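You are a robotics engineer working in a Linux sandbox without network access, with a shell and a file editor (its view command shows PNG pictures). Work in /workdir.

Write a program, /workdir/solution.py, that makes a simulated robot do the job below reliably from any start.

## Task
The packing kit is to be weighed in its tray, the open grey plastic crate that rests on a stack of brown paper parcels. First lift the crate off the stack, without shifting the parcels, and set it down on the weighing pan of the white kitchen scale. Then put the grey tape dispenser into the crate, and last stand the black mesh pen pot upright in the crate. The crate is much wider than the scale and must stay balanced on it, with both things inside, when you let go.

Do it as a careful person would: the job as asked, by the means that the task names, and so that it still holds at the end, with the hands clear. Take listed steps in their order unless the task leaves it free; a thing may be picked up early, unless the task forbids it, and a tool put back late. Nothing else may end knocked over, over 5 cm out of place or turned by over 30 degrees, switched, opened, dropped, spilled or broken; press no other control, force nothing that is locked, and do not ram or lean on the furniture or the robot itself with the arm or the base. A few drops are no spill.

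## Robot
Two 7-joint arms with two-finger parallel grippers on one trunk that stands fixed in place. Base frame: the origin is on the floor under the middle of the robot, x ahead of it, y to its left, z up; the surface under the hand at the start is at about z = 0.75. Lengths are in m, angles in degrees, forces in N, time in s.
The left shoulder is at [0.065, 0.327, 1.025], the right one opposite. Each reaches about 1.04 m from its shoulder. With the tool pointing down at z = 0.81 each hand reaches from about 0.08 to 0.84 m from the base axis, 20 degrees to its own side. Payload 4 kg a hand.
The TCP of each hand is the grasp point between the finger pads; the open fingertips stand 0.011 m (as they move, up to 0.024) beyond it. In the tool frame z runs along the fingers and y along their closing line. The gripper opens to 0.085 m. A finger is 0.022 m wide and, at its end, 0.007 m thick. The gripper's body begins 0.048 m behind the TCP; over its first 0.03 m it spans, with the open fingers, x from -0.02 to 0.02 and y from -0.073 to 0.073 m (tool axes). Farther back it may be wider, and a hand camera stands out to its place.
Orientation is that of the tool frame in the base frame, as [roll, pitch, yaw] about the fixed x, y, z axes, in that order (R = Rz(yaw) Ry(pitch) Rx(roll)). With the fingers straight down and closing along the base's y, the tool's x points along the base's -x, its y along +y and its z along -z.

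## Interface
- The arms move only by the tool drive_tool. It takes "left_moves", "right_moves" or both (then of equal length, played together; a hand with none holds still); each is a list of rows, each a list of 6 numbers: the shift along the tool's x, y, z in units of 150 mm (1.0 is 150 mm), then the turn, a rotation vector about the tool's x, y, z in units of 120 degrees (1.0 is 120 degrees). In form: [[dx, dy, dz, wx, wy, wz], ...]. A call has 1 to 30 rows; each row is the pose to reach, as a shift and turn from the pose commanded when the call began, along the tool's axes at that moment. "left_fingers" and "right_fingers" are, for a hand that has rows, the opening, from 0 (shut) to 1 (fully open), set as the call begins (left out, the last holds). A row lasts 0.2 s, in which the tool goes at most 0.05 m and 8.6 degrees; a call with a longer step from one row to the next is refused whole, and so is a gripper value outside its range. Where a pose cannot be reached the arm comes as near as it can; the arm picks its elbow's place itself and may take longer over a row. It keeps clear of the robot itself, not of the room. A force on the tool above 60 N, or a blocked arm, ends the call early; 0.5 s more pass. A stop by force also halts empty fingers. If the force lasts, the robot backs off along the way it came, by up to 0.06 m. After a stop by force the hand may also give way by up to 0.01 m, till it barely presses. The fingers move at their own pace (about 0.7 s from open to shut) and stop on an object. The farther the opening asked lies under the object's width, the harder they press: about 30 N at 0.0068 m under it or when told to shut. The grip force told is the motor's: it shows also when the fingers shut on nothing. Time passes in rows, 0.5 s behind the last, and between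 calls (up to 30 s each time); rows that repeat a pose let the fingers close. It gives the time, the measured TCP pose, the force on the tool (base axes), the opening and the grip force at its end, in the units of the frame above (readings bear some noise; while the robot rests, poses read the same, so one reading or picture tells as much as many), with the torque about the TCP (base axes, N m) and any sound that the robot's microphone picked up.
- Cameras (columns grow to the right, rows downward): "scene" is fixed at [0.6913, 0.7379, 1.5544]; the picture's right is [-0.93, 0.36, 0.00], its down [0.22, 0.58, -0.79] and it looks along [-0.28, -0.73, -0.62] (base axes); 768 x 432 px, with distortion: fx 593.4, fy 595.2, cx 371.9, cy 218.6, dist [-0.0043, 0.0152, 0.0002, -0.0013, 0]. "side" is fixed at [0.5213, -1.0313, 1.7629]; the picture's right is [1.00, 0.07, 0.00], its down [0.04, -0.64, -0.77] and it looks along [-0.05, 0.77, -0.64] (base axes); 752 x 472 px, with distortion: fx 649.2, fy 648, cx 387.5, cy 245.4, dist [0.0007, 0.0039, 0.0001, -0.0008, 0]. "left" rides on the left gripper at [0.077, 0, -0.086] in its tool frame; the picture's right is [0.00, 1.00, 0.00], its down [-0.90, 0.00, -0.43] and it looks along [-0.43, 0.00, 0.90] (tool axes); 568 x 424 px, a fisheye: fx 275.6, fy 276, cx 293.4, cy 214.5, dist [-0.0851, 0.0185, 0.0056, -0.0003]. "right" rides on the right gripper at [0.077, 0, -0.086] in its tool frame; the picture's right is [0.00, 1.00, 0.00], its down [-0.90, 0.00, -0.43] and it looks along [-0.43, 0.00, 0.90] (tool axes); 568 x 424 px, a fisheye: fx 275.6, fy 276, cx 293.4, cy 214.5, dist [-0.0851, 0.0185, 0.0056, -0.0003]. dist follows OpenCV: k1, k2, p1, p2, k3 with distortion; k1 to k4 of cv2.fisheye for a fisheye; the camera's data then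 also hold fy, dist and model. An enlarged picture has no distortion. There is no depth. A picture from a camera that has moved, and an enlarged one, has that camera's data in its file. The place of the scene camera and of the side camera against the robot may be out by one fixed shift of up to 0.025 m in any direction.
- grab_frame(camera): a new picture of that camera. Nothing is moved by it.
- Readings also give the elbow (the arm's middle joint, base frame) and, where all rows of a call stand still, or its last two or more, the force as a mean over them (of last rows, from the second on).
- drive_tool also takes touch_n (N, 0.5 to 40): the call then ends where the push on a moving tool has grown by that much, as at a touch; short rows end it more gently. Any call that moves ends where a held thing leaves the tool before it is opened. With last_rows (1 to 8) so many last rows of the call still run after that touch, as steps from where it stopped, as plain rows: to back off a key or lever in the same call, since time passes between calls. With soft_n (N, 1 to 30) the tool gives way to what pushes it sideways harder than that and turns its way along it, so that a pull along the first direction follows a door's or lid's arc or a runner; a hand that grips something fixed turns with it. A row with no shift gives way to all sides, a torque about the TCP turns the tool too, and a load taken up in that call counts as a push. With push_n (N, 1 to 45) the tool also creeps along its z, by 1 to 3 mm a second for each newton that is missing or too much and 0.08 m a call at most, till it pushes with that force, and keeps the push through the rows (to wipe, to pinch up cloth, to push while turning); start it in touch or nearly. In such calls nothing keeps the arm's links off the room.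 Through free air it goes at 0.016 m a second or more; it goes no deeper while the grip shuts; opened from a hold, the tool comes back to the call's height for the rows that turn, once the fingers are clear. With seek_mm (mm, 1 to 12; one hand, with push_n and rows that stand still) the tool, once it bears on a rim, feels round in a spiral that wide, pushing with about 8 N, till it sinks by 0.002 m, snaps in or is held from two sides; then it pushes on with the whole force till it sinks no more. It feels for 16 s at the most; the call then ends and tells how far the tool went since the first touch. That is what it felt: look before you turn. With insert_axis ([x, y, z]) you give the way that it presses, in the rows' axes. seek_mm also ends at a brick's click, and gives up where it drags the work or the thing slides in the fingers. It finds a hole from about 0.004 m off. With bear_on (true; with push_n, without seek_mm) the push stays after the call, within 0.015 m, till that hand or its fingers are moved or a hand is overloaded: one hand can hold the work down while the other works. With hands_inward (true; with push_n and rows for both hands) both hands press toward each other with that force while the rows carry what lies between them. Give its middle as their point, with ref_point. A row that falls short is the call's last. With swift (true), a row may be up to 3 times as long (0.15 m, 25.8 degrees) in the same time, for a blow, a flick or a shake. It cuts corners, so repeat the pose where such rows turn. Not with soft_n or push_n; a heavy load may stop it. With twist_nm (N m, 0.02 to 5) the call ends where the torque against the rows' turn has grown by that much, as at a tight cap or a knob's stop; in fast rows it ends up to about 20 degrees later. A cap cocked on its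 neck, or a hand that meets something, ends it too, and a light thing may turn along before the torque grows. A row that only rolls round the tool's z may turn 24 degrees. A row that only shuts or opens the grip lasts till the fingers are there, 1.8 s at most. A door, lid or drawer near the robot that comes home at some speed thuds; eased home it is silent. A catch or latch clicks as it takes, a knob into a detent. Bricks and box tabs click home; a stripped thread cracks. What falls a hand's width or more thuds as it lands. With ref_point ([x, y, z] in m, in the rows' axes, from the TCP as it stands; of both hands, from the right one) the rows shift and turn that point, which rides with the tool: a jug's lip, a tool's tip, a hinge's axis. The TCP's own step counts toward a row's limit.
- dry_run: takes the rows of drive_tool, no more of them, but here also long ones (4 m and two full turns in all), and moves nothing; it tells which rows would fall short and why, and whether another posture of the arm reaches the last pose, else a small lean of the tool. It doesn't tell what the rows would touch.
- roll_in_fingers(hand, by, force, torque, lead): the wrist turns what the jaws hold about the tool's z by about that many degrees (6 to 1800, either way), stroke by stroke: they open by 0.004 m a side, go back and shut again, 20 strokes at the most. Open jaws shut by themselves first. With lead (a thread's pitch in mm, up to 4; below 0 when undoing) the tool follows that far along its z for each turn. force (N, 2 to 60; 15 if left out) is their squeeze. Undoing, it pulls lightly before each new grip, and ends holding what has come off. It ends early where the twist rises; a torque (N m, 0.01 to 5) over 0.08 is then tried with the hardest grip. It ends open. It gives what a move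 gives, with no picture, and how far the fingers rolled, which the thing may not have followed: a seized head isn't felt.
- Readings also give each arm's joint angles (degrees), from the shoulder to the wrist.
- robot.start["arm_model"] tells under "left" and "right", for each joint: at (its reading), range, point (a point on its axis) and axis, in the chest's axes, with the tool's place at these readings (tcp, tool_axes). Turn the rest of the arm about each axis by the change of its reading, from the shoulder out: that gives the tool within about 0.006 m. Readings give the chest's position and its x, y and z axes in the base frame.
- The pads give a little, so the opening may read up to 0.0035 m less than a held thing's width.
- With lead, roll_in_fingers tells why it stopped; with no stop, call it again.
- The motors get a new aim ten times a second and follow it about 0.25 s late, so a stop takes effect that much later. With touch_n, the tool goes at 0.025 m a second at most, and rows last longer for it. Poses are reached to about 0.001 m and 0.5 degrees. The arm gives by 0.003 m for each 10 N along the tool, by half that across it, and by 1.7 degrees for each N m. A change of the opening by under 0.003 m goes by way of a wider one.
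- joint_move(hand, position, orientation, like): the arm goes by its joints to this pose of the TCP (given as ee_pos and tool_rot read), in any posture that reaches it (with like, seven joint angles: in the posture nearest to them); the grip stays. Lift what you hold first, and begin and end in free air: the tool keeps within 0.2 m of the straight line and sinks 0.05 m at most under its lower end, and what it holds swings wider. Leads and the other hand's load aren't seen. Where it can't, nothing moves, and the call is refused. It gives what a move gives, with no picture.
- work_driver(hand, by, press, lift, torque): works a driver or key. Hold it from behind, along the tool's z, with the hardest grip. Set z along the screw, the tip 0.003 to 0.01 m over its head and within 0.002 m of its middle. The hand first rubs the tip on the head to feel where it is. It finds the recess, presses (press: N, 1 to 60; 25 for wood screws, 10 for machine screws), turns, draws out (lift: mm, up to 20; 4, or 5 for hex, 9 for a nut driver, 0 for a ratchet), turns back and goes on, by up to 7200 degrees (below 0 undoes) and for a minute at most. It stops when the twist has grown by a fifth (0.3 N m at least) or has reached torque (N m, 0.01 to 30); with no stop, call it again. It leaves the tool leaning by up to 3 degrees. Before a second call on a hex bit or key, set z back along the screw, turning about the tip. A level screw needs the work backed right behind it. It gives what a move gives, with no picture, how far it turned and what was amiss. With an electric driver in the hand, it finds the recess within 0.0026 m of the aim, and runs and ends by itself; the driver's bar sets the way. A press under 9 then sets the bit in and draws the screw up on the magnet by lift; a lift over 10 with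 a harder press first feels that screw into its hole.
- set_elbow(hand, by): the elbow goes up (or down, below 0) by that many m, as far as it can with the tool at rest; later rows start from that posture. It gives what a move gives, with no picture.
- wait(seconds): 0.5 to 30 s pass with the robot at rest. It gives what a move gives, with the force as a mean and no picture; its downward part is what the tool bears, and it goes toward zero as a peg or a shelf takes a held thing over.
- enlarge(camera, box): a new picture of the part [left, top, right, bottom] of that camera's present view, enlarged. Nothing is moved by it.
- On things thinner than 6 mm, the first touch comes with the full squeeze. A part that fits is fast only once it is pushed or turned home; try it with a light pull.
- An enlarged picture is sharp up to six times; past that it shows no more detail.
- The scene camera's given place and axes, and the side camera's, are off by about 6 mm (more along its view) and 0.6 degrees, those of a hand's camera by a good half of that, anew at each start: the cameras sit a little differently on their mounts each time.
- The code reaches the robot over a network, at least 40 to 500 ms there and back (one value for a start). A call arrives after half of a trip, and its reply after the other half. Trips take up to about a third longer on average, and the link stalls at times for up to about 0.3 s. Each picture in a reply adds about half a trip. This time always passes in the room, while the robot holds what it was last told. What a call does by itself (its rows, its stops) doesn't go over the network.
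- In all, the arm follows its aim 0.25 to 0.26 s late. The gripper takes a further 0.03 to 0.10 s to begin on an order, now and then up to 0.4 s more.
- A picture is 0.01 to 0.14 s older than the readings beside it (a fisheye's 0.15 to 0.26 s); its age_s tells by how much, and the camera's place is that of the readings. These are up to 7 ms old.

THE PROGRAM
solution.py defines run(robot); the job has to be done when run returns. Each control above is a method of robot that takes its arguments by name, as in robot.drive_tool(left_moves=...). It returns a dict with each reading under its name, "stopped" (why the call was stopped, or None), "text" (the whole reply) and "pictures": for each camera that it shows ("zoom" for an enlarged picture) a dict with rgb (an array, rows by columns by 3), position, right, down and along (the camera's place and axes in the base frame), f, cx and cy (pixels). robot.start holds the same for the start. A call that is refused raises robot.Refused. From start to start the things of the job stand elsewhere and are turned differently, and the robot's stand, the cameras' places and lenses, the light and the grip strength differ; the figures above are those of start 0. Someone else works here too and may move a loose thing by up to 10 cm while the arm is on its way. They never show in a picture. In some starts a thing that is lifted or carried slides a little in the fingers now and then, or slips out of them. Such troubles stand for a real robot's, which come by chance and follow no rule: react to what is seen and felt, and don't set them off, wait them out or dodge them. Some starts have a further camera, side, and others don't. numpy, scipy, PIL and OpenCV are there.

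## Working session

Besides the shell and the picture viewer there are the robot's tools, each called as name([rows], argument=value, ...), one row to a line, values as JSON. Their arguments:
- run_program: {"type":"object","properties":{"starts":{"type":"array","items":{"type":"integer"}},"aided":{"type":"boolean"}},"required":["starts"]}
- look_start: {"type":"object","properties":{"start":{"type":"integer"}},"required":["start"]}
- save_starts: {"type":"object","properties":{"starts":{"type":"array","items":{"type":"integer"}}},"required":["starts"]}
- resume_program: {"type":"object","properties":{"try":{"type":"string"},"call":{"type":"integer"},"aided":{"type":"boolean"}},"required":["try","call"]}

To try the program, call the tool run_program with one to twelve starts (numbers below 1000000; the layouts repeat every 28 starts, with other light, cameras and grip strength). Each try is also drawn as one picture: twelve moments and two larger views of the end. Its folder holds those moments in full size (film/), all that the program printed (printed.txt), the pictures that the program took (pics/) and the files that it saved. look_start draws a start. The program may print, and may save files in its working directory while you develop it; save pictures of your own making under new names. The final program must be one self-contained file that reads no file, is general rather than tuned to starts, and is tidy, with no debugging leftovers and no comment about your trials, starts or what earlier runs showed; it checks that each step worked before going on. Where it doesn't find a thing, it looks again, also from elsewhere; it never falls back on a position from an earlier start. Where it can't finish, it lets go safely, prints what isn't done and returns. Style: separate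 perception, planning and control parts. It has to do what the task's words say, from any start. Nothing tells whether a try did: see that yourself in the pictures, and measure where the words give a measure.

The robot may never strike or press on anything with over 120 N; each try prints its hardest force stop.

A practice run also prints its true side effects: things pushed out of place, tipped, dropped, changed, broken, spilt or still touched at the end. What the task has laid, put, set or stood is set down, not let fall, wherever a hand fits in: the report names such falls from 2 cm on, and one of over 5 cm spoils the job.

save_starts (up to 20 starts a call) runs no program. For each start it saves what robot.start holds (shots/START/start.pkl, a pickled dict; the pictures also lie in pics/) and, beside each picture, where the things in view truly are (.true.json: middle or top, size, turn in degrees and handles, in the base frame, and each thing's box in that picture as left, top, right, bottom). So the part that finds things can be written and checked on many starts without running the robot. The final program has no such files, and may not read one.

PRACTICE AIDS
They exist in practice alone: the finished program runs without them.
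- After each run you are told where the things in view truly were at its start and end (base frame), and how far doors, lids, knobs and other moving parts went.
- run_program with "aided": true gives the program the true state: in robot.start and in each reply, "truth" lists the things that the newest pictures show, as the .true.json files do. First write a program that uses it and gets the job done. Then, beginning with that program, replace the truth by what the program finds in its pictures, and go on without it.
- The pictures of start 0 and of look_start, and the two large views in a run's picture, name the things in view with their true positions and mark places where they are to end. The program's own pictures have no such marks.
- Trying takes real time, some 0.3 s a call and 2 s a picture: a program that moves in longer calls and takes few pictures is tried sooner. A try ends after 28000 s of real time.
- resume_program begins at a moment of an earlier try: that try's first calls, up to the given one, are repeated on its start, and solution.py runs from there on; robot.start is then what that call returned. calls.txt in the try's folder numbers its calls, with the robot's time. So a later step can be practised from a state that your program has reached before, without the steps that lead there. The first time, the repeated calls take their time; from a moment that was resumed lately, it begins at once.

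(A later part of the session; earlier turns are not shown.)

```bash
cd /workdir; ls; ls dev; wc -l dev/p*.py; cat dev/build.sh dev/sab.sh
```

```text
dev
pics
runs
shots
solution.py
start0
brief.sh
build.sh
calls.py
cam.py
ed.py
exp1.py
f_dispenser.png
f_pot.png
hook.py
lib.py
p1_common.py
p2_vision.py
p3_planning.py
p4_control.py
p5_job.py
rec.py
s1.png
s2.png
sab.py
sab.sh
sheet.py
summ.py
t_a.py
t_aside.py
t_b.py
t_bare.py
t_c.py
t_crate.py
t_d.py
t_dims.py
t_disp.py
t_dist.py
t_e.py
t_false.py
t_fan.py
t_lying.py
t_mask.py
t_pot.py
t_rec.py
t_start.py
t_survey.py
xlib.py
  231 dev/p1_common.py
  713 dev/p2_vision.py
  388 dev/p3_planning.py
  346 dev/p4_control.py
  211 dev/p5_job.py
 1889 total
#!/bin/bash
# usage: build.sh final|dev|<exp file>
cd /workdir/dev
case $1 in
 final) cat p1_common.py p2_vision.py p3_planning.py p4_control.py p5_job.py > ../solution.py;;
 dev) cat p1_common.py p2_vision.py p3_planning.py p4_control.py p5_job.py hook.py > ../solution.py;;
 *) cat p1_common.py p4_control.py $1 hook.py > ../solution.py;;
esac
python3 -c "import ast;ast.parse(open('/workdir/solution.py').read())" && wc -l ../solution.py
#!/bin/bash
# usage: sab.sh "dict(pot=2,dispenser=1,crate=0,seed=0)"
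cd /workdir/dev; ./build.sh dev >/dev/null; sed "s/__DROPS__/$1/" sab.py >> ../solution.py; sed -i 's/looks=14/looks=5/' ../solution.py; python3 -c "import ast;ast.parse(open('/workdir/solution.py').read())"; echo built
```

```bash
cd /workdir/dev; cat p1_common.py; cat p2_vision.py
```

```text
"""Weigh the packing kit: crate onto the scale, then dispenser and pen pot into the crate.

Parts: dimensions and geometry, perception, planning, control, and the job itself.
A pose is a 4 x 4 matrix in the base frame. A thing's own frame has its origin in the
middle of its underside, z up.
"""
from collections import Counter, deque
from contextlib import suppress
from dataclasses import dataclass
from functools import lru_cache
from itertools import islice, product

import cv2
import numpy as np
from scipy.spatial.transform import Rotation

# ======================================================================================
# Dimensions (m) and geometry
# ======================================================================================

HANDS = ("left", "right")
OTHER = {"left": "right", "right": "left"}
LOOSE = ("dispenser", "pot")
TABLE_Z = 0.75
FULL_OPENING = 0.085
CAMERA_PLACE = np.array([0.077, 0.0, -0.086])   # in the tool frame

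CRATE_SIZE = np.array([0.30, 0.36, 0.12])    # the handles are in the walls at +y and -y
CRATE_WALL = 0.010
CRATE_FLOOR = 0.012
HOLES_OFFSET = -0.003                        # of the grid of holes in its floor, along x
STACK_SIZE = np.array([0.28, 0.40, 0.11])
SCALE_SIZE = np.array([0.22, 0.17, 0.018])   # the display and the button are at -x
PAN_MIDDLE = np.array([0.018, 0.0, 0.018])
PAN_SIZE = np.array([0.14, 0.146])
BUTTON_MIDDLE = np.array([-0.086, -0.055, 0.021])
BUTTON_RADIUS = 0.009
DISPENSER_SIZE = np.array([0.15, 0.058, 0.072])   # the roll is at +x
POT_RADIUS = 0.04
POT_HEIGHT = 0.098
FAN_FOOT_RADIUS = 0.106
LEVEL_WITHIN = 4.0                           # degrees

X, Y, Z = np.eye(3)


class Setback(Exception):
    """Something went otherwise than planned, so the job has to look again."""


def pose(position=(0.0, 0.0, 0.0), rotation=None):
    result = np.eye(4)
    result[:3, 3] = position
    if rotation is not None:
        result[:3, :3] = rotation
    return result


def turn(axis, degrees):
    """The pose that turns about an axis through the origin."""
    return pose(rotation=Rotation.from_rotvec(np.radians(degrees) * np.asarray(axis)).as_matrix())


def level_pose(x, y, z, yaw=0.0):
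    return pose((x, y, z)) @ turn(Z, yaw)


def shifted(frame, offset):
    return pose(offset) @ frame


def over(frame, height):
    return shifted(frame, (height - frame[2, 3]) * Z)


def nudged(frame, change):
    """The frame shifted and turned about its own origin by a 6-vector in base axes (m, rad)."""
    return pose(frame[:3, 3] + change[:3], Rotation.from_rotvec(change[3:]).as_matrix() @ frame[:3, :3])


def place(frame, points):
    """Points given in a frame (or in each of a stack of frames), in the base frame."""
    turned = np.asarray(points, float) @ np.swapaxes(frame[..., :3, :3], -1, -2)
    return turned + (frame[:3, 3] if frame.ndim == 2 else frame[..., None, :3, 3])


def local(frame, points):
    return (np.asarray(points, float) - frame[:3, 3]) @ frame[:3, :3]


def yaw_of(frame):
    return np.degrees(np.arctan2(frame[1, 0], frame[0, 0]))


def tilt_of(frame):
    return np.degrees(np.arccos(np.clip(frame[2, 2], -1.0, 1.0)))


def distance(a, b):
    return float(np.linalg.norm(a[:3, 3] - b[:3, 3]))


def angle_between(a, b):
    return float(np.degrees(Rotation.from_matrix(a[:3, :3].T @ b[:3, :3]).magnitude()))


def wrap(degrees):
    return (degrees + 180.0) % 360.0 - 180.0


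def unit(vectors):
    vectors = np.asarray(vectors, float)
    return vectors / (np.linalg.norm(vectors, axis=-1, keepdims=True) + 1e-12)


@dataclass
class Solid:
    """A box, or a cylinder along its own z, given by its middle's pose and its half sizes."""
    frame: np.ndarray
    half: np.ndarray
    round: bool = False

    def gap(self, points):
        """The signed distance of points from the surface."""
        inner = np.abs(local(self.frame, points))
        if self.round:
            beyond = np.stack([np.hypot(inner[..., 0], inner[..., 1]) - self.half[0],
                               inner[..., 2] - self.half[2]], axis=-1)
        else:
            beyond = inner - self.half
        return np.linalg.norm(np.maximum(beyond, 0.0), axis=-1) + np.minimum(beyond.max(axis=-1), 0.0)

    def hides(self, points, eye):
        """Whether the bounding box lies between the eye and each point."""
        start = local(self.frame, eye)
        ray = local(self.frame, points) - start
        ray = np.where(np.abs(ray) < 1e-9, 1e-9, ray)
        first, second = (-self.half - start) / ray, (self.half - start) / ray
        enter, leave = np.minimum(first, second).max(axis=-1), np.maximum(first, second).min(axis=-1)
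        return (enter < leave) & (leave > 0.0) & (enter < 1.0 - 0.004 / np.linalg.norm(ray, axis=-1))


def block(frame, size, offset=(0.0, 0.0, 0.0), round=False):
    """A solid whose underside's middle lies at an offset in the frame."""
    half = np.asarray(size, float) / 2
    return Solid(frame @ pose(np.asarray(offset) + half[2] * Z), half, round)


TABLE = block(pose((0.0, 0.0, TABLE_Z - 1.0)), (4.0, 4.0, 1.0))
CLUTTER = block(pose((0.0, 0.0, TABLE_Z)), (4.0, 4.0, 0.10))    # where small unknown things may stand


def solids_of(kind, frame):
    """The room that a thing takes up."""
    if kind == "crate":
        depth, length, height = CRATE_SIZE
        return ([block(frame, (depth, length, CRATE_FLOOR))]
                + [block(frame, (CRATE_WALL, length, height), side * (depth - CRATE_WALL) / 2 * X) for side in (-1, 1)]
                + [block(frame, (depth, CRATE_WALL, height), side * (length - CRATE_WALL) / 2 * Y) for side in (-1, 1)])
    if kind == "pot":
        return [block(frame, (2 * POT_RADIUS, 2 * POT_RADIUS, POT_HEIGHT), round=True)]
    if kind == "fan":
        head = frame @ pose((0.0, 0.0, 0.265)) @ turn(Y, 90)
        return [block(frame, (2 * FAN_FOOT_RADIUS, 2 * FAN_FOOT_RADIUS, 0.02), round=True),
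                block(frame, (0.16, 0.07, 0.06)),
                block(frame, (0.07, 0.07, 0.25), round=True),
                block(head, (0.27, 0.27, 0.10), -0.08 * Z, round=True),
                block(head, (0.12, 0.12, 0.12), round=True)]
    return [block(frame, {"stack": STACK_SIZE, "scale": SCALE_SIZE, "dispenser": DISPENSER_SIZE}[kind])]


def obstacles(things, without=()):
    return [solid for kind, frame in things.items() if kind not in without for solid in solids_of(kind, frame)]


def outline_of(kind):
    """Points round a thing in its own frame, as balls (x, y, z, radius) of no size."""
    if kind == "pot":
        angles = np.radians(np.arange(0, 360, 22.5))
        ring, heights = POT_RADIUS * np.stack([np.cos(angles), np.sin(angles)], axis=1), (0.0, POT_HEIGHT)
    else:
        size, count = (CRATE_SIZE, 40) if kind == "crate" else (DISPENSER_SIZE, 6)
        corners = np.array([(1, 1), (-1, 1), (-1, -1), (1, -1)]) * size[:2] / 2
        ring = np.linspace(corners, np.roll(corners, -1, axis=0), count, endpoint=False).reshape(-1, 2)
        heights = (0.0, size[2])
    return np.array([(x, y, z, 0.0) for x, y in ring for z in heights])


OUTLINES = {kind: outline_of(kind) for kind in ("crate", *LOOSE)}


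def is_lying(frame):
    return tilt_of(frame) > 45.0


def postures(kind):
    """The ways in which a thing can rest on the plane z = 0: upright first, then on its sides."""
    if kind == "pot":
        return [np.eye(4), pose((-POT_HEIGHT / 2, 0.0, POT_RADIUS)) @ turn(Y, 90)]
    if kind == "dispenser":
        return [np.eye(4)] + [pose((0.0, 0.0, DISPENSER_SIZE[1] / 2)) @ turn(X, roll) @ pose(-DISPENSER_SIZE * Z / 2)
                              for roll in (90, -90)]
    return [np.eye(4)]


def displacement(kind, before, after):
    """How far the farthest part of a thing has gone; the pot's turning about its own axis doesn't count."""
    points = [(0.0, 0.0, 0.0), POT_HEIGHT * Z] if kind == "pot" else [(0.07, 0.0, 0.0), (-0.07, 0.0, 0.05)]
    return float(np.linalg.norm(place(before, points) - place(after, points), axis=1).max())


def hand_solid(tool):
    """The room that a whole hand takes up."""
    return block(tool, (0.2, 0.2, 0.4), (0.01, 0.0, -0.375), round=True)


def hand_balls(opening):
    """Balls (x, y, z, radius) in the tool frame that cover a hand, its camera and its wrist."""
    tip = 0.024 - 0.013 * (opening / FULL_OPENING) ** 2
    balls = [(0.080, 0.0, -0.095, 0.026), (0.050, 0.0, -0.125, 0.025), (0.060, 0.0, -0.185, 0.035),
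             (-0.045, 0.0, -0.140, 0.025), (0.0, 0.0, -0.080, 0.030)]
    balls += [(0.0, 0.0, z, 0.047) for z in (-0.12, -0.17, -0.22, -0.27, -0.32)]
    for side in (-1, 1):
        pad = side * (opening / 2 + 0.004)
        balls += [(x, pad, tip - back, 0.004) for x in (-0.007, 0.007) for back in (0.004, 0.019, 0.034)]
        balls += [(0.0, pad + side * 0.008, tip - 0.040, 0.012),
                  (0.0, side * (0.020 + 0.38 * opening), tip - 0.062, 0.019),
                  (0.0, side * (0.042 + 0.12 * opening), -0.075, 0.021)]
    return np.array(balls)


# ======================================================================================
# Perception: pictures, shape models, search and fit
# ======================================================================================

# Pictures are read as log brightness, yellowness and redness. Which grows toward an edge's inner side:
BRIGHTER, DARKER, YELLOWER, EITHER = (1.0, 0.0, 0.0), (-1.0, 0.0, 0.0), (0.0, 2.0, 0.0), (0.0, 0.0, 0.0)
NO_FACE = np.zeros(3)

# What a piece of a shape serves for. One of its coat is no edge: it lies where the thing is plain grey or black.
SEARCH, FIT, BOTH, COAT = 1, 2, 3, 4

# How far a fit may shift (m) and turn (rad) a thing on a known surface, any other thing, and a camera.
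RESTING = np.array([0.01, 0.01, 0.0, 0.0, 0.0, 0.1])
ANYHOW = np.array([0.01, 0.01, 0.005, 0.05, 0.05, 0.1])
MOUNT_ERROR = np.array([0.004, 0.004, 0.004, 0.005, 0.005, 0.005])

CRATE_FALLS_WITHIN = 0.08   # m from where it was held


class View:
    """One picture with its camera's model."""

    def __init__(self, hand, picture, tool, opening):
        self.hand, self.picture, self.tool = hand, picture, tool
        axes = Rotation.from_matrix(np.array([picture["right"], picture["down"], picture["along"]]).T)
        self.stated = pose(picture["position"], axes.as_matrix())
        self.frame, self.doubt = self.stated, MOUNT_ERROR
        self.height, self.width = picture["rgb"].shape[:2]
        self.usable = self._usable_pixels(opening)
        red, green, blue = np.moveaxis(np.log(picture["rgb"].astype(np.float32) + 15.0), 2, 0)
        colours = np.dstack([(red + green + blue) / 3, (red + green) / 2 - blue, red - green])
        self.sharp = cv2.GaussianBlur(colours, (0, 0), 0.7)
        self.soft = cv2.GaussianBlur(colours, (0, 0), 1.1)

    def _usable_pixels(self, opening):
        """All but the black corners of a fisheye and the hand's own parts."""
        mask = np.ones((self.height, self.width), np.uint8)
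        dark = (cv2.blur(self.picture["rgb"].max(axis=2), (5, 5)) < 8).astype(np.uint8)
        labels = cv2.connectedComponents(dark)[1]
        corners = [label for label in labels[[0, 0, -1, -1], [0, -1, 0, -1]] if label]
        mask[np.isin(labels, corners)] = 0
        balls = hand_balls(opening)
        corners = np.array([(x, y, z) for x in (-1, 1) for y in (-1, 1) for z in (-1, 1)]) * 0.8
        for side in (-1, 1):
            chain = balls[side * balls[:, 1] > 0]
            for group in (chain[:7], chain[6:8], chain[7:]):
                points = (group[:, None, :3] + group[:, None, 3:] * corners).reshape(-1, 3)
                outline = cv2.convexHull(self.project(place(self.tool, points)).astype(np.int32))
                cv2.fillConvexPoly(mask, outline, 0)
        palm = self.project(place(self.tool, [(0.0, 0.0, -0.045)]))[0]
        mask[int(palm[1]):] = 0
        return cv2.erode(mask, np.ones((15, 15), np.uint8))

    @property
    def eye(self):
        return self.frame[:3, 3]

    def project(self, points, frame=None):
        """Pixel coordinates of points; far outside the picture for those that the lens can't see."""
        picture = self.picture
        inner = local(self.frame if frame is None else frame, points)
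        x, y, z = inner[..., 0], inner[..., 1], inner[..., 2]
        radius = np.hypot(x, y) + 1e-9
        angle = np.minimum(np.arctan2(radius, z), 1.6)
        gain = angle * np.polyval([*picture["dist"][::-1], 1.0], angle ** 2) / radius
        return np.stack([picture["f"] * gain * x + picture["cx"], picture["fy"] * gain * y + picture["cy"]], axis=-1)

    def shows(self, pixels):
        columns, rows = np.moveaxis(np.round(pixels).astype(int), -1, 0)
        inside = (columns > 1) & (columns < self.width - 2) & (rows > 1) & (rows < self.height - 2)
        return inside & (self.usable[rows * inside, columns * inside] > 0)

    def sees(self, points, screens):
        """Which points are in the picture and behind none of the screens."""
        visible = self.shows(self.project(points))
        for screen in screens:
            visible &= ~screen.hides(points, self.eye)
        return visible

    @staticmethod
    def read(image, pixels):
        return cv2.remap(image, pixels.astype(np.float32), None, cv2.INTER_LINEAR, borderMode=cv2.BORDER_REPLICATE)

    def from_above(self, xs, ys, z):
        """The picture laid on the level plane at height z (rows along x), and where it is known."""
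        grid = np.dstack(np.broadcast_arrays(xs[:, None], ys[None, :], z))
        pixels = self.project(grid)
        return self.read(self.soft, pixels), self.shows(pixels)


class Shape:
    """Short pieces of a thing's edges in its own frame.

    Each has a direction, the way to the edge's inner side, the colour step expected there, and
    may be an edge only while one face looks toward the camera and another one looks away.
    A rounded edge is given by the axis and the radius of its bulge.
    """

    def __init__(self, span, yaw_step, reach, bar, least, foreign=(0.0, 0.0, 0.0), palest=np.inf):
        self.span, self.yaw_step = span, yaw_step        # the degrees of yaw to search, and the step
        self.reach = reach                               # m to probe beside an edge
        self.bar, self.least = bar, least                # the score and the share seen that count as found
        self.foreign = np.float32(foreign)               # how much a step in each channel speaks against it
        self.palest = palest                             # the log brightness that its coat stays under
        self.pieces = []

    def line(self, start, end, inward, colour, spacing, facing=NO_FACE, averted=NO_FACE, bulge=0.0, use=BOTH):
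        start, end = np.asarray(start, float), np.asarray(end, float)
        count = max(1, round(np.linalg.norm(end - start) / spacing))
        for share in (np.arange(count) + 0.5) / count:
            self.pieces.append(np.concatenate([start + share * (end - start), unit(end - start), unit(inward),
                                               facing, averted, colour, [bulge, use]]))
< truncated lines 344-654 >
...hes: Matches

    @property
    def merit(self):
        return self.score * np.sqrt(self.seen)


def fit(view, kind, frame, screens, freedom=RESTING, slack=0.008):
    """Draws a shape, from a pose that is right to within slack, onto the edges in a picture."""
    shape, freedom = shape_of(kind, frame), np.maximum(ANYHOW if is_lying(frame) else freedom, view.doubt)
    scale = view.picture["f"] / np.linalg.norm(view.eye - frame[:3, 3])
    for share in (1.0, 1.0, 0.6, 0.35, 0.2, 0.0):
        own_walls = solids_of(kind, frame)[1:] if kind == "crate" else []
        matches = match_edges(view, shape, frame, max(share * slack * scale, 0.002 * scale, 2.0), [*screens, *own_walls])
        if matches is None:
            return Sighting(kind, frame, 0.0, 0.0, None)
        softness = max(0.3 * share * slack * scale, 0.001 * scale, 1.0)
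        frame = nudged(frame, solve(lambda change: matches.errors(nudged(frame, change)), matches.weights, freedom, softness))
    borne_out = matches.weights * np.exp(-0.5 * (matches.errors(frame) / (1.3 * softness)) ** 2)
    borne_out *= shape.coat_fits(view, frame, screens)
    return Sighting(kind, frame, borne_out.mean(), borne_out.sum() / shape.fitted.sum(), matches)


def best_of(sightings, expected=False):
    """The best convincing sighting, or None. Less will do for a thing that is where it is expected."""
    def convincing(sighting):
        shape = shape_of(sighting.kind, sighting.frame)
        bar, least = (0.72 * shape.bar, 0.4 * shape.least) if expected else (shape.bar, shape.least)
        return sighting.score >= bar and sighting.seen >= least

    return max(filter(convincing, filter(None, sightings)), key=lambda sighting: sighting.merit, default=None)


def support_height(things, point):
    """The height of the topmost surface at a point: the table, the parcels, the scale or the crate's floor."""
    heights = [TABLE_Z]
    for kind, size, top in (("stack", STACK_SIZE, STACK_SIZE[2]), ("scale", SCALE_SIZE, SCALE_SIZE[2]),
                            ("crate", CRATE_SIZE, CRATE_FLOOR)):
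        if kind in things:
            frame = things[kind]
            if np.all(np.abs(local(frame, (point[0], point[1], frame[2, 3]))[:2]) < size[:2] / 2):
                heights.append(frame[2, 3] + top)
    return max(heights)


def usual_heights(kind):
    return {TABLE_Z + STACK_SIZE[2], TABLE_Z + SCALE_SIZE[2]} if kind == "crate" else {TABLE_Z}


def levelled(kind, frame):
    """A roughly seen pose, set level at the nearest height at which such a thing stands."""
    return level_pose(*frame[:2, 3], min(usual_heights(kind), key=lambda z: abs(z - frame[2, 3])), yaw_of(frame))


def level_attitudes(kind, posture, others, about, radius):
    """Groups of attitudes in which a thing can rest, in a posture, on the surfaces near a pose."""
    shape, heights = shape_of(kind, posture), usual_heights(kind)
    if kind in LOOSE:
        ticks = np.linspace(-radius, radius, 9)
        heights = {support_height(others, about[:2, 3] + (x, y)) for x in ticks for y in ticks}
    yaws = yaw_of(about) + np.arange(-shape.span / 2, shape.span / 2 + 1, shape.yaw_step)
    for z in heights:
        for group in np.array_split(yaws, 2 if shape.span == 360 else 1):
            yield [level_pose(0.0, 0.0, z, yaw) @ posture for yaw in group]


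def tilted_attitudes(about):
    """Groups of attitudes in which the crate can lean on something, or hang, after it has slipped."""
    for z in np.arange(TABLE_Z + 0.015, TABLE_Z + STACK_SIZE[2] + 0.04, 0.015):
        yield [level_pose(0.0, 0.0, z, yaw_of(about) + yaw) @ turn(X, roll) @ turn(Y, pitch)
               for yaw in (-6, 0, 6) for roll in range(-24, 25, 6) for pitch in (-7, 0, 7)]


def sightings_near(view, kind, things, about, radius, fallen=False):
    """Fits of a thing within a radius of a pose; if it may have fallen, in other postures as well."""
    others = {name: frame for name, frame in things.items() if name != kind}
    screens = obstacles(others)
    for posture in postures(kind)[:None if fallen else 1]:
        ballot = Ballot(view, shape_of(kind, posture), about[:3, 3], radius, screens)
        for group in level_attitudes(kind, posture, others, about, radius):
            starts = (start for start in ballot.winners(group, 40) if kind not in LOOSE or rests(kind, start, others))
            for start in islice(starts, 4):
                yield fit(view, kind, start, screens)
    if fallen and kind == "crate":
        for group in tilted_attitudes(about):
            for start in ballot.winners(group, 2):
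                yield fit(view, kind, fit(view, kind, start, screens, ANYHOW).frame, screens, ANYHOW)


def rests(kind, frame, others):
    """Whether a thing at this pose would rest on the surface under it."""
    outline = place(frame, OUTLINES[kind][:, :3])
    return abs(outline[:, 2].min() - support_height(others, outline.mean(axis=0))) < 0.005


def recognise(view, kind, things, about, radius, fallen=False):
    return best_of(sightings_near(view, kind, things, about, radius, fallen))


def track(view, kind, things, held=False):
    """The sighting of a thing at about its known pose, or None."""
    frame, screens = things[kind], obstacles(things, without=(kind,))
    attitudes = [turn(Z, yaw) @ shifted(frame, -frame[:3, 3] * (1, 1, 0)) for yaw in (0, -4, 4)]
    starts = [frame, *Ballot(view, shape_of(kind, frame), frame[:3, 3], 0.02, screens).winners(attitudes, 2)]
    sightings = [fit(view, kind, start, screens, ANYHOW if held else RESTING) for start in starts]
    if kind == "crate" and not held:
        leaning = fit(view, kind, fit(view, kind, frame, screens, ANYHOW).frame, screens, ANYHOW)
        if tilt_of(leaning.frame) > LEVEL_WITHIN and leaning.merit > 1.2 * max(each.merit for each in sightings):
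            sightings.append(leaning)
    return best_of(sightings, expected=True)


def is_still_there(view, kind, things):
    """Whether a close view, in which fingers hide part of a thing, bears out its known pose."""
    frame = things[kind]
    sighting = fit(view, kind, frame, obstacles(things, without=(kind,)))
    return sighting.score >= 0.6 * shape_of(kind, frame).bar and displacement(kind, frame, sighting.frame) <= 0.01


def right_way_round(views, things):
    """The crate's pose or its twin turned by half, whichever the views bear out: its holes lie off its middle."""
    screens = obstacles(things, without=("crate",))
    twins = things["crate"], things["crate"] @ pose(2 * HOLES_OFFSET * X) @ turn(Z, 180)
    return max(twins, key=lambda frame: sum(fit(view, "crate", frame, screens, slack=0.002).seen for view in views))


class Eyes:
    """The two hand cameras, with the errors of their mounts and their latest views."""

    def __init__(self, robot, body):
        self.robot, self.body = robot, body
        self.mounts, self.doubt = {hand: np.eye(4) for hand in HANDS}, MOUNT_ERROR
        self.views = deque(maxlen=24)
        for hand in HANDS:
            self._keep(hand, robot.start["pictures"][hand])

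    def _keep(self, hand, picture):
        view = View(hand, picture, self.body.tool(hand), self.body.opening(hand))
        view.frame, view.doubt = view.stated @ self.mounts[hand], self.doubt
        self.views.append(view)
        return view

    def look(self, hand):
        return self._keep(hand, self.robot.grab_frame(camera=hand)["pictures"][hand])

    def calibrate(self, things):
        """Finds the mounts' errors from the views so far, and returns the things' corrected poses.

        The things must have stood still, level and at known heights, while the hands turned.
        """
        for _ in range(3):
            sightings = filter(None, (track(view, kind, things) for view in self.views for kind in things))
            sightings = [sighting for sighting in sightings if distance(sighting.frame, things[sighting.kind]) < 0.02]
            if not sightings:
                raise Setback("the cameras' views don't agree")
            self.mounts, things = self._adjusted(things, sightings)
            for view in self.views:
                view.frame = view.stated @ self.mounts[view.hand]
        self.doubt = np.zeros(6)
        for view in self.views:
            view.doubt = self.doubt
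        return things

    def _adjusted(self, things, sightings):
        """The mounts and the poses that agree best with the edges of all these sightings."""
        def unpack(change):
            parts = change.reshape(-1, 6)
            return ({hand: self.mounts[hand] @ nudged(np.eye(4), part) for hand, part in zip(HANDS, parts)},
                    {kind: nudged(things[kind], part) for kind, part in zip(things, parts[len(HANDS):])})

        def errors_of(change):
            mounts, frames = unpack(change)
            return np.concatenate([matches.errors(frames[kind], matches.view.stated @ mounts[matches.view.hand])
                                   for kind, matches in edges])

        edges = [(sighting.kind, sighting.matches) for sighting in sightings]
        spread = np.concatenate([MOUNT_ERROR] * len(HANDS) + [RESTING] * len(things))
        return unpack(solve(errors_of, np.concatenate([matches.weights for _, matches in edges]), spread, 1.5))


class Scene:
    """What is known of the things' places."""

    # Anywhere this far out something tall may stand, for all that is known before the survey.
    UNSURVEYED = block(pose((1.1, 0.0, TABLE_Z)), (1.0, 4.0, 0.45))

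    def __init__(self):
        self.things = {}        # the pose of each thing whose place is known
        self.lost = {}          # where each of the others was last
        self.dropped = set()    # things that fell and haven't been set down since
        self.surveyed = False
        self.clutter = CLUTTER  # where unknown things may be in the way of a carried one

    def solids(self, without=()):
        """What a hand has to keep clear of."""
        solids = obstacles(self.things, without)
        if "crate" in self.lost:
            solids += solids_of("crate", self.lost["crate"])
        return solids if self.surveyed or "fan" in self.things else [*solids, self.UNSURVEYED]

    def lose(self, kind):
        if kind in self.things:
            self.lost[kind] = self.things.pop(kind)

    def spot(self, kind, views):
        """Searches some views for a thing and tells whether it is in one."""
        sightings, last = [], self.lost.get(kind)
        for view in views:
            if kind == "stack":
                about, radius = self.things["crate"], 0.04
            else:
                ahead = view.eye + 0.15 * view.frame[:3, 2]
                about, radius = level_pose(*ahead, 0.0 if last is None else yaw_of(last)), 0.5
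            sightings.append(recognise(view, kind, self.things, about, radius, kind in LOOSE and last is not None))
            if kind == "crate" and last is not None:
                sightings.append(recognise(view, kind, self.things, last, CRATE_FALLS_WITHIN, fallen=True))
        sighting = best_of(sightings)
        if sighting is not None:
            self.things[kind] = sighting.frame
            self.lost.pop(kind, None)
        return sighting is not None

    def shows(self, view, kind):
        """Whether a view should show nearly all of a thing, and from near enough."""
        points = place(self.things[kind], shape_of(kind, self.things[kind]).points)
        return (view.sees(points, obstacles(self.things, without=(kind,))).mean() > 0.9
                and distance(view.frame, self.things[kind]) < 0.55)

    def confirm(self, view, kind):
        """Brings a thing's pose up to date from a view. It is a setback if the thing has gone elsewhere."""
        before = self.things[kind]
        sighting = track(view, kind, self.things)
        nearby = recognise(view, kind, self.things, before, 0.13, fallen=is_lying(before))
        if nearby is not None and (sighting is None or nearby.merit > 1.1 * sighting.merit):
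            sighting = nearby
        if sighting is None:
            self.lose(kind)
            raise Setback(f"the {kind} isn't seen where it was")
        moved = displacement(kind, before, sighting.frame) > (0.006 if kind == "scale" else 0.02)
        if moved or kind != "scale":
            self.things[kind] = sighting.frame
        if moved:
            raise Setback(f"the {kind} has moved")

    def glance(self, view, kinds):
        """Confirms those of the things that a view shows well."""
        for kind in kinds:
            if kind in self.things and self.shows(view, kind):
                self.confirm(view, kind)


class BareTable:
    """How much plain table there is round each point, as far as the views show it."""

    CELL = 0.005

    def __init__(self, views, things, kind, anchor):
        """The place of the thing that is to be moved counts, and plain surface that joins the anchor."""
        self.xs, self.ys = np.arange(0.1, 1.1, self.CELL), np.arange(-0.9, 0.9, self.CELL)
        self.grid = np.dstack(np.broadcast_arrays(self.xs[:, None], self.ys[None, :], TABLE_Z))
        bare, by_anchor = (solids_of(name, things[name])[0].gap(self.grid) < gap
                           for name, gap in ((kind, 0.02), (anchor, 0.035)))
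        for view in views:
            plain = self._plain(view, obstacles(things))
            labels = cv2.connectedComponents(plain.astype(np.uint8), connectivity=4)[1]
            bare |= np.isin(labels, labels[plain & by_anchor])
        self.room = cv2.distanceTransform(bare.astype(np.uint8), cv2.DIST_L2, 5) * self.CELL

    def _plain(self, view, screens):
        """The cells in which a view shows no edge, but for specks. Dark ground is allowed more grain."""
        colours = cv2.GaussianBlur(view.from_above(self.xs, self.ys, TABLE_Z)[0], (0, 0), 0.8)
        steps = cv2.morphologyEx(colours, cv2.MORPH_GRADIENT, np.ones((3, 3), np.uint8)) @ np.float32([1.0, 2.0, 2.0])
        edges = steps > 0.08 + 6.0 / np.exp(colours[..., 0])
        _, labels, sizes, _ = cv2.connectedComponentsWithStats(edges.astype(np.uint8))
        edges &= sizes[labels, cv2.CC_STAT_AREA] > 20
        plain = ~edges & view.sees(self.grid, screens) & (np.linalg.norm(self.grid - view.eye, axis=2) < 0.7)
        return cv2.morphologyEx(plain.astype(np.uint8), cv2.MORPH_OPEN, np.ones((5, 5), np.uint8)) > 0

    def points(self, room):
        """A sparse grid of the points with that much room."""
        return self.grid[::3, ::3][self.room[::3, ::3] >= room]

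    def room_at(self, points):
        cells = np.round((points[..., :2] - (self.xs[0], self.ys[0])) / self.CELL).astype(int)
        return self.room[tuple(np.moveaxis(np.clip(cells, 0, np.array(self.room.shape) - 1), -1, 0))]

    def gap(self, points):
        """How far points stay from whatever may stand where the table isn't seen to be bare."""
        return np.maximum(CLUTTER.gap(points), self.room_at(points) + 2 * self.CELL)
```

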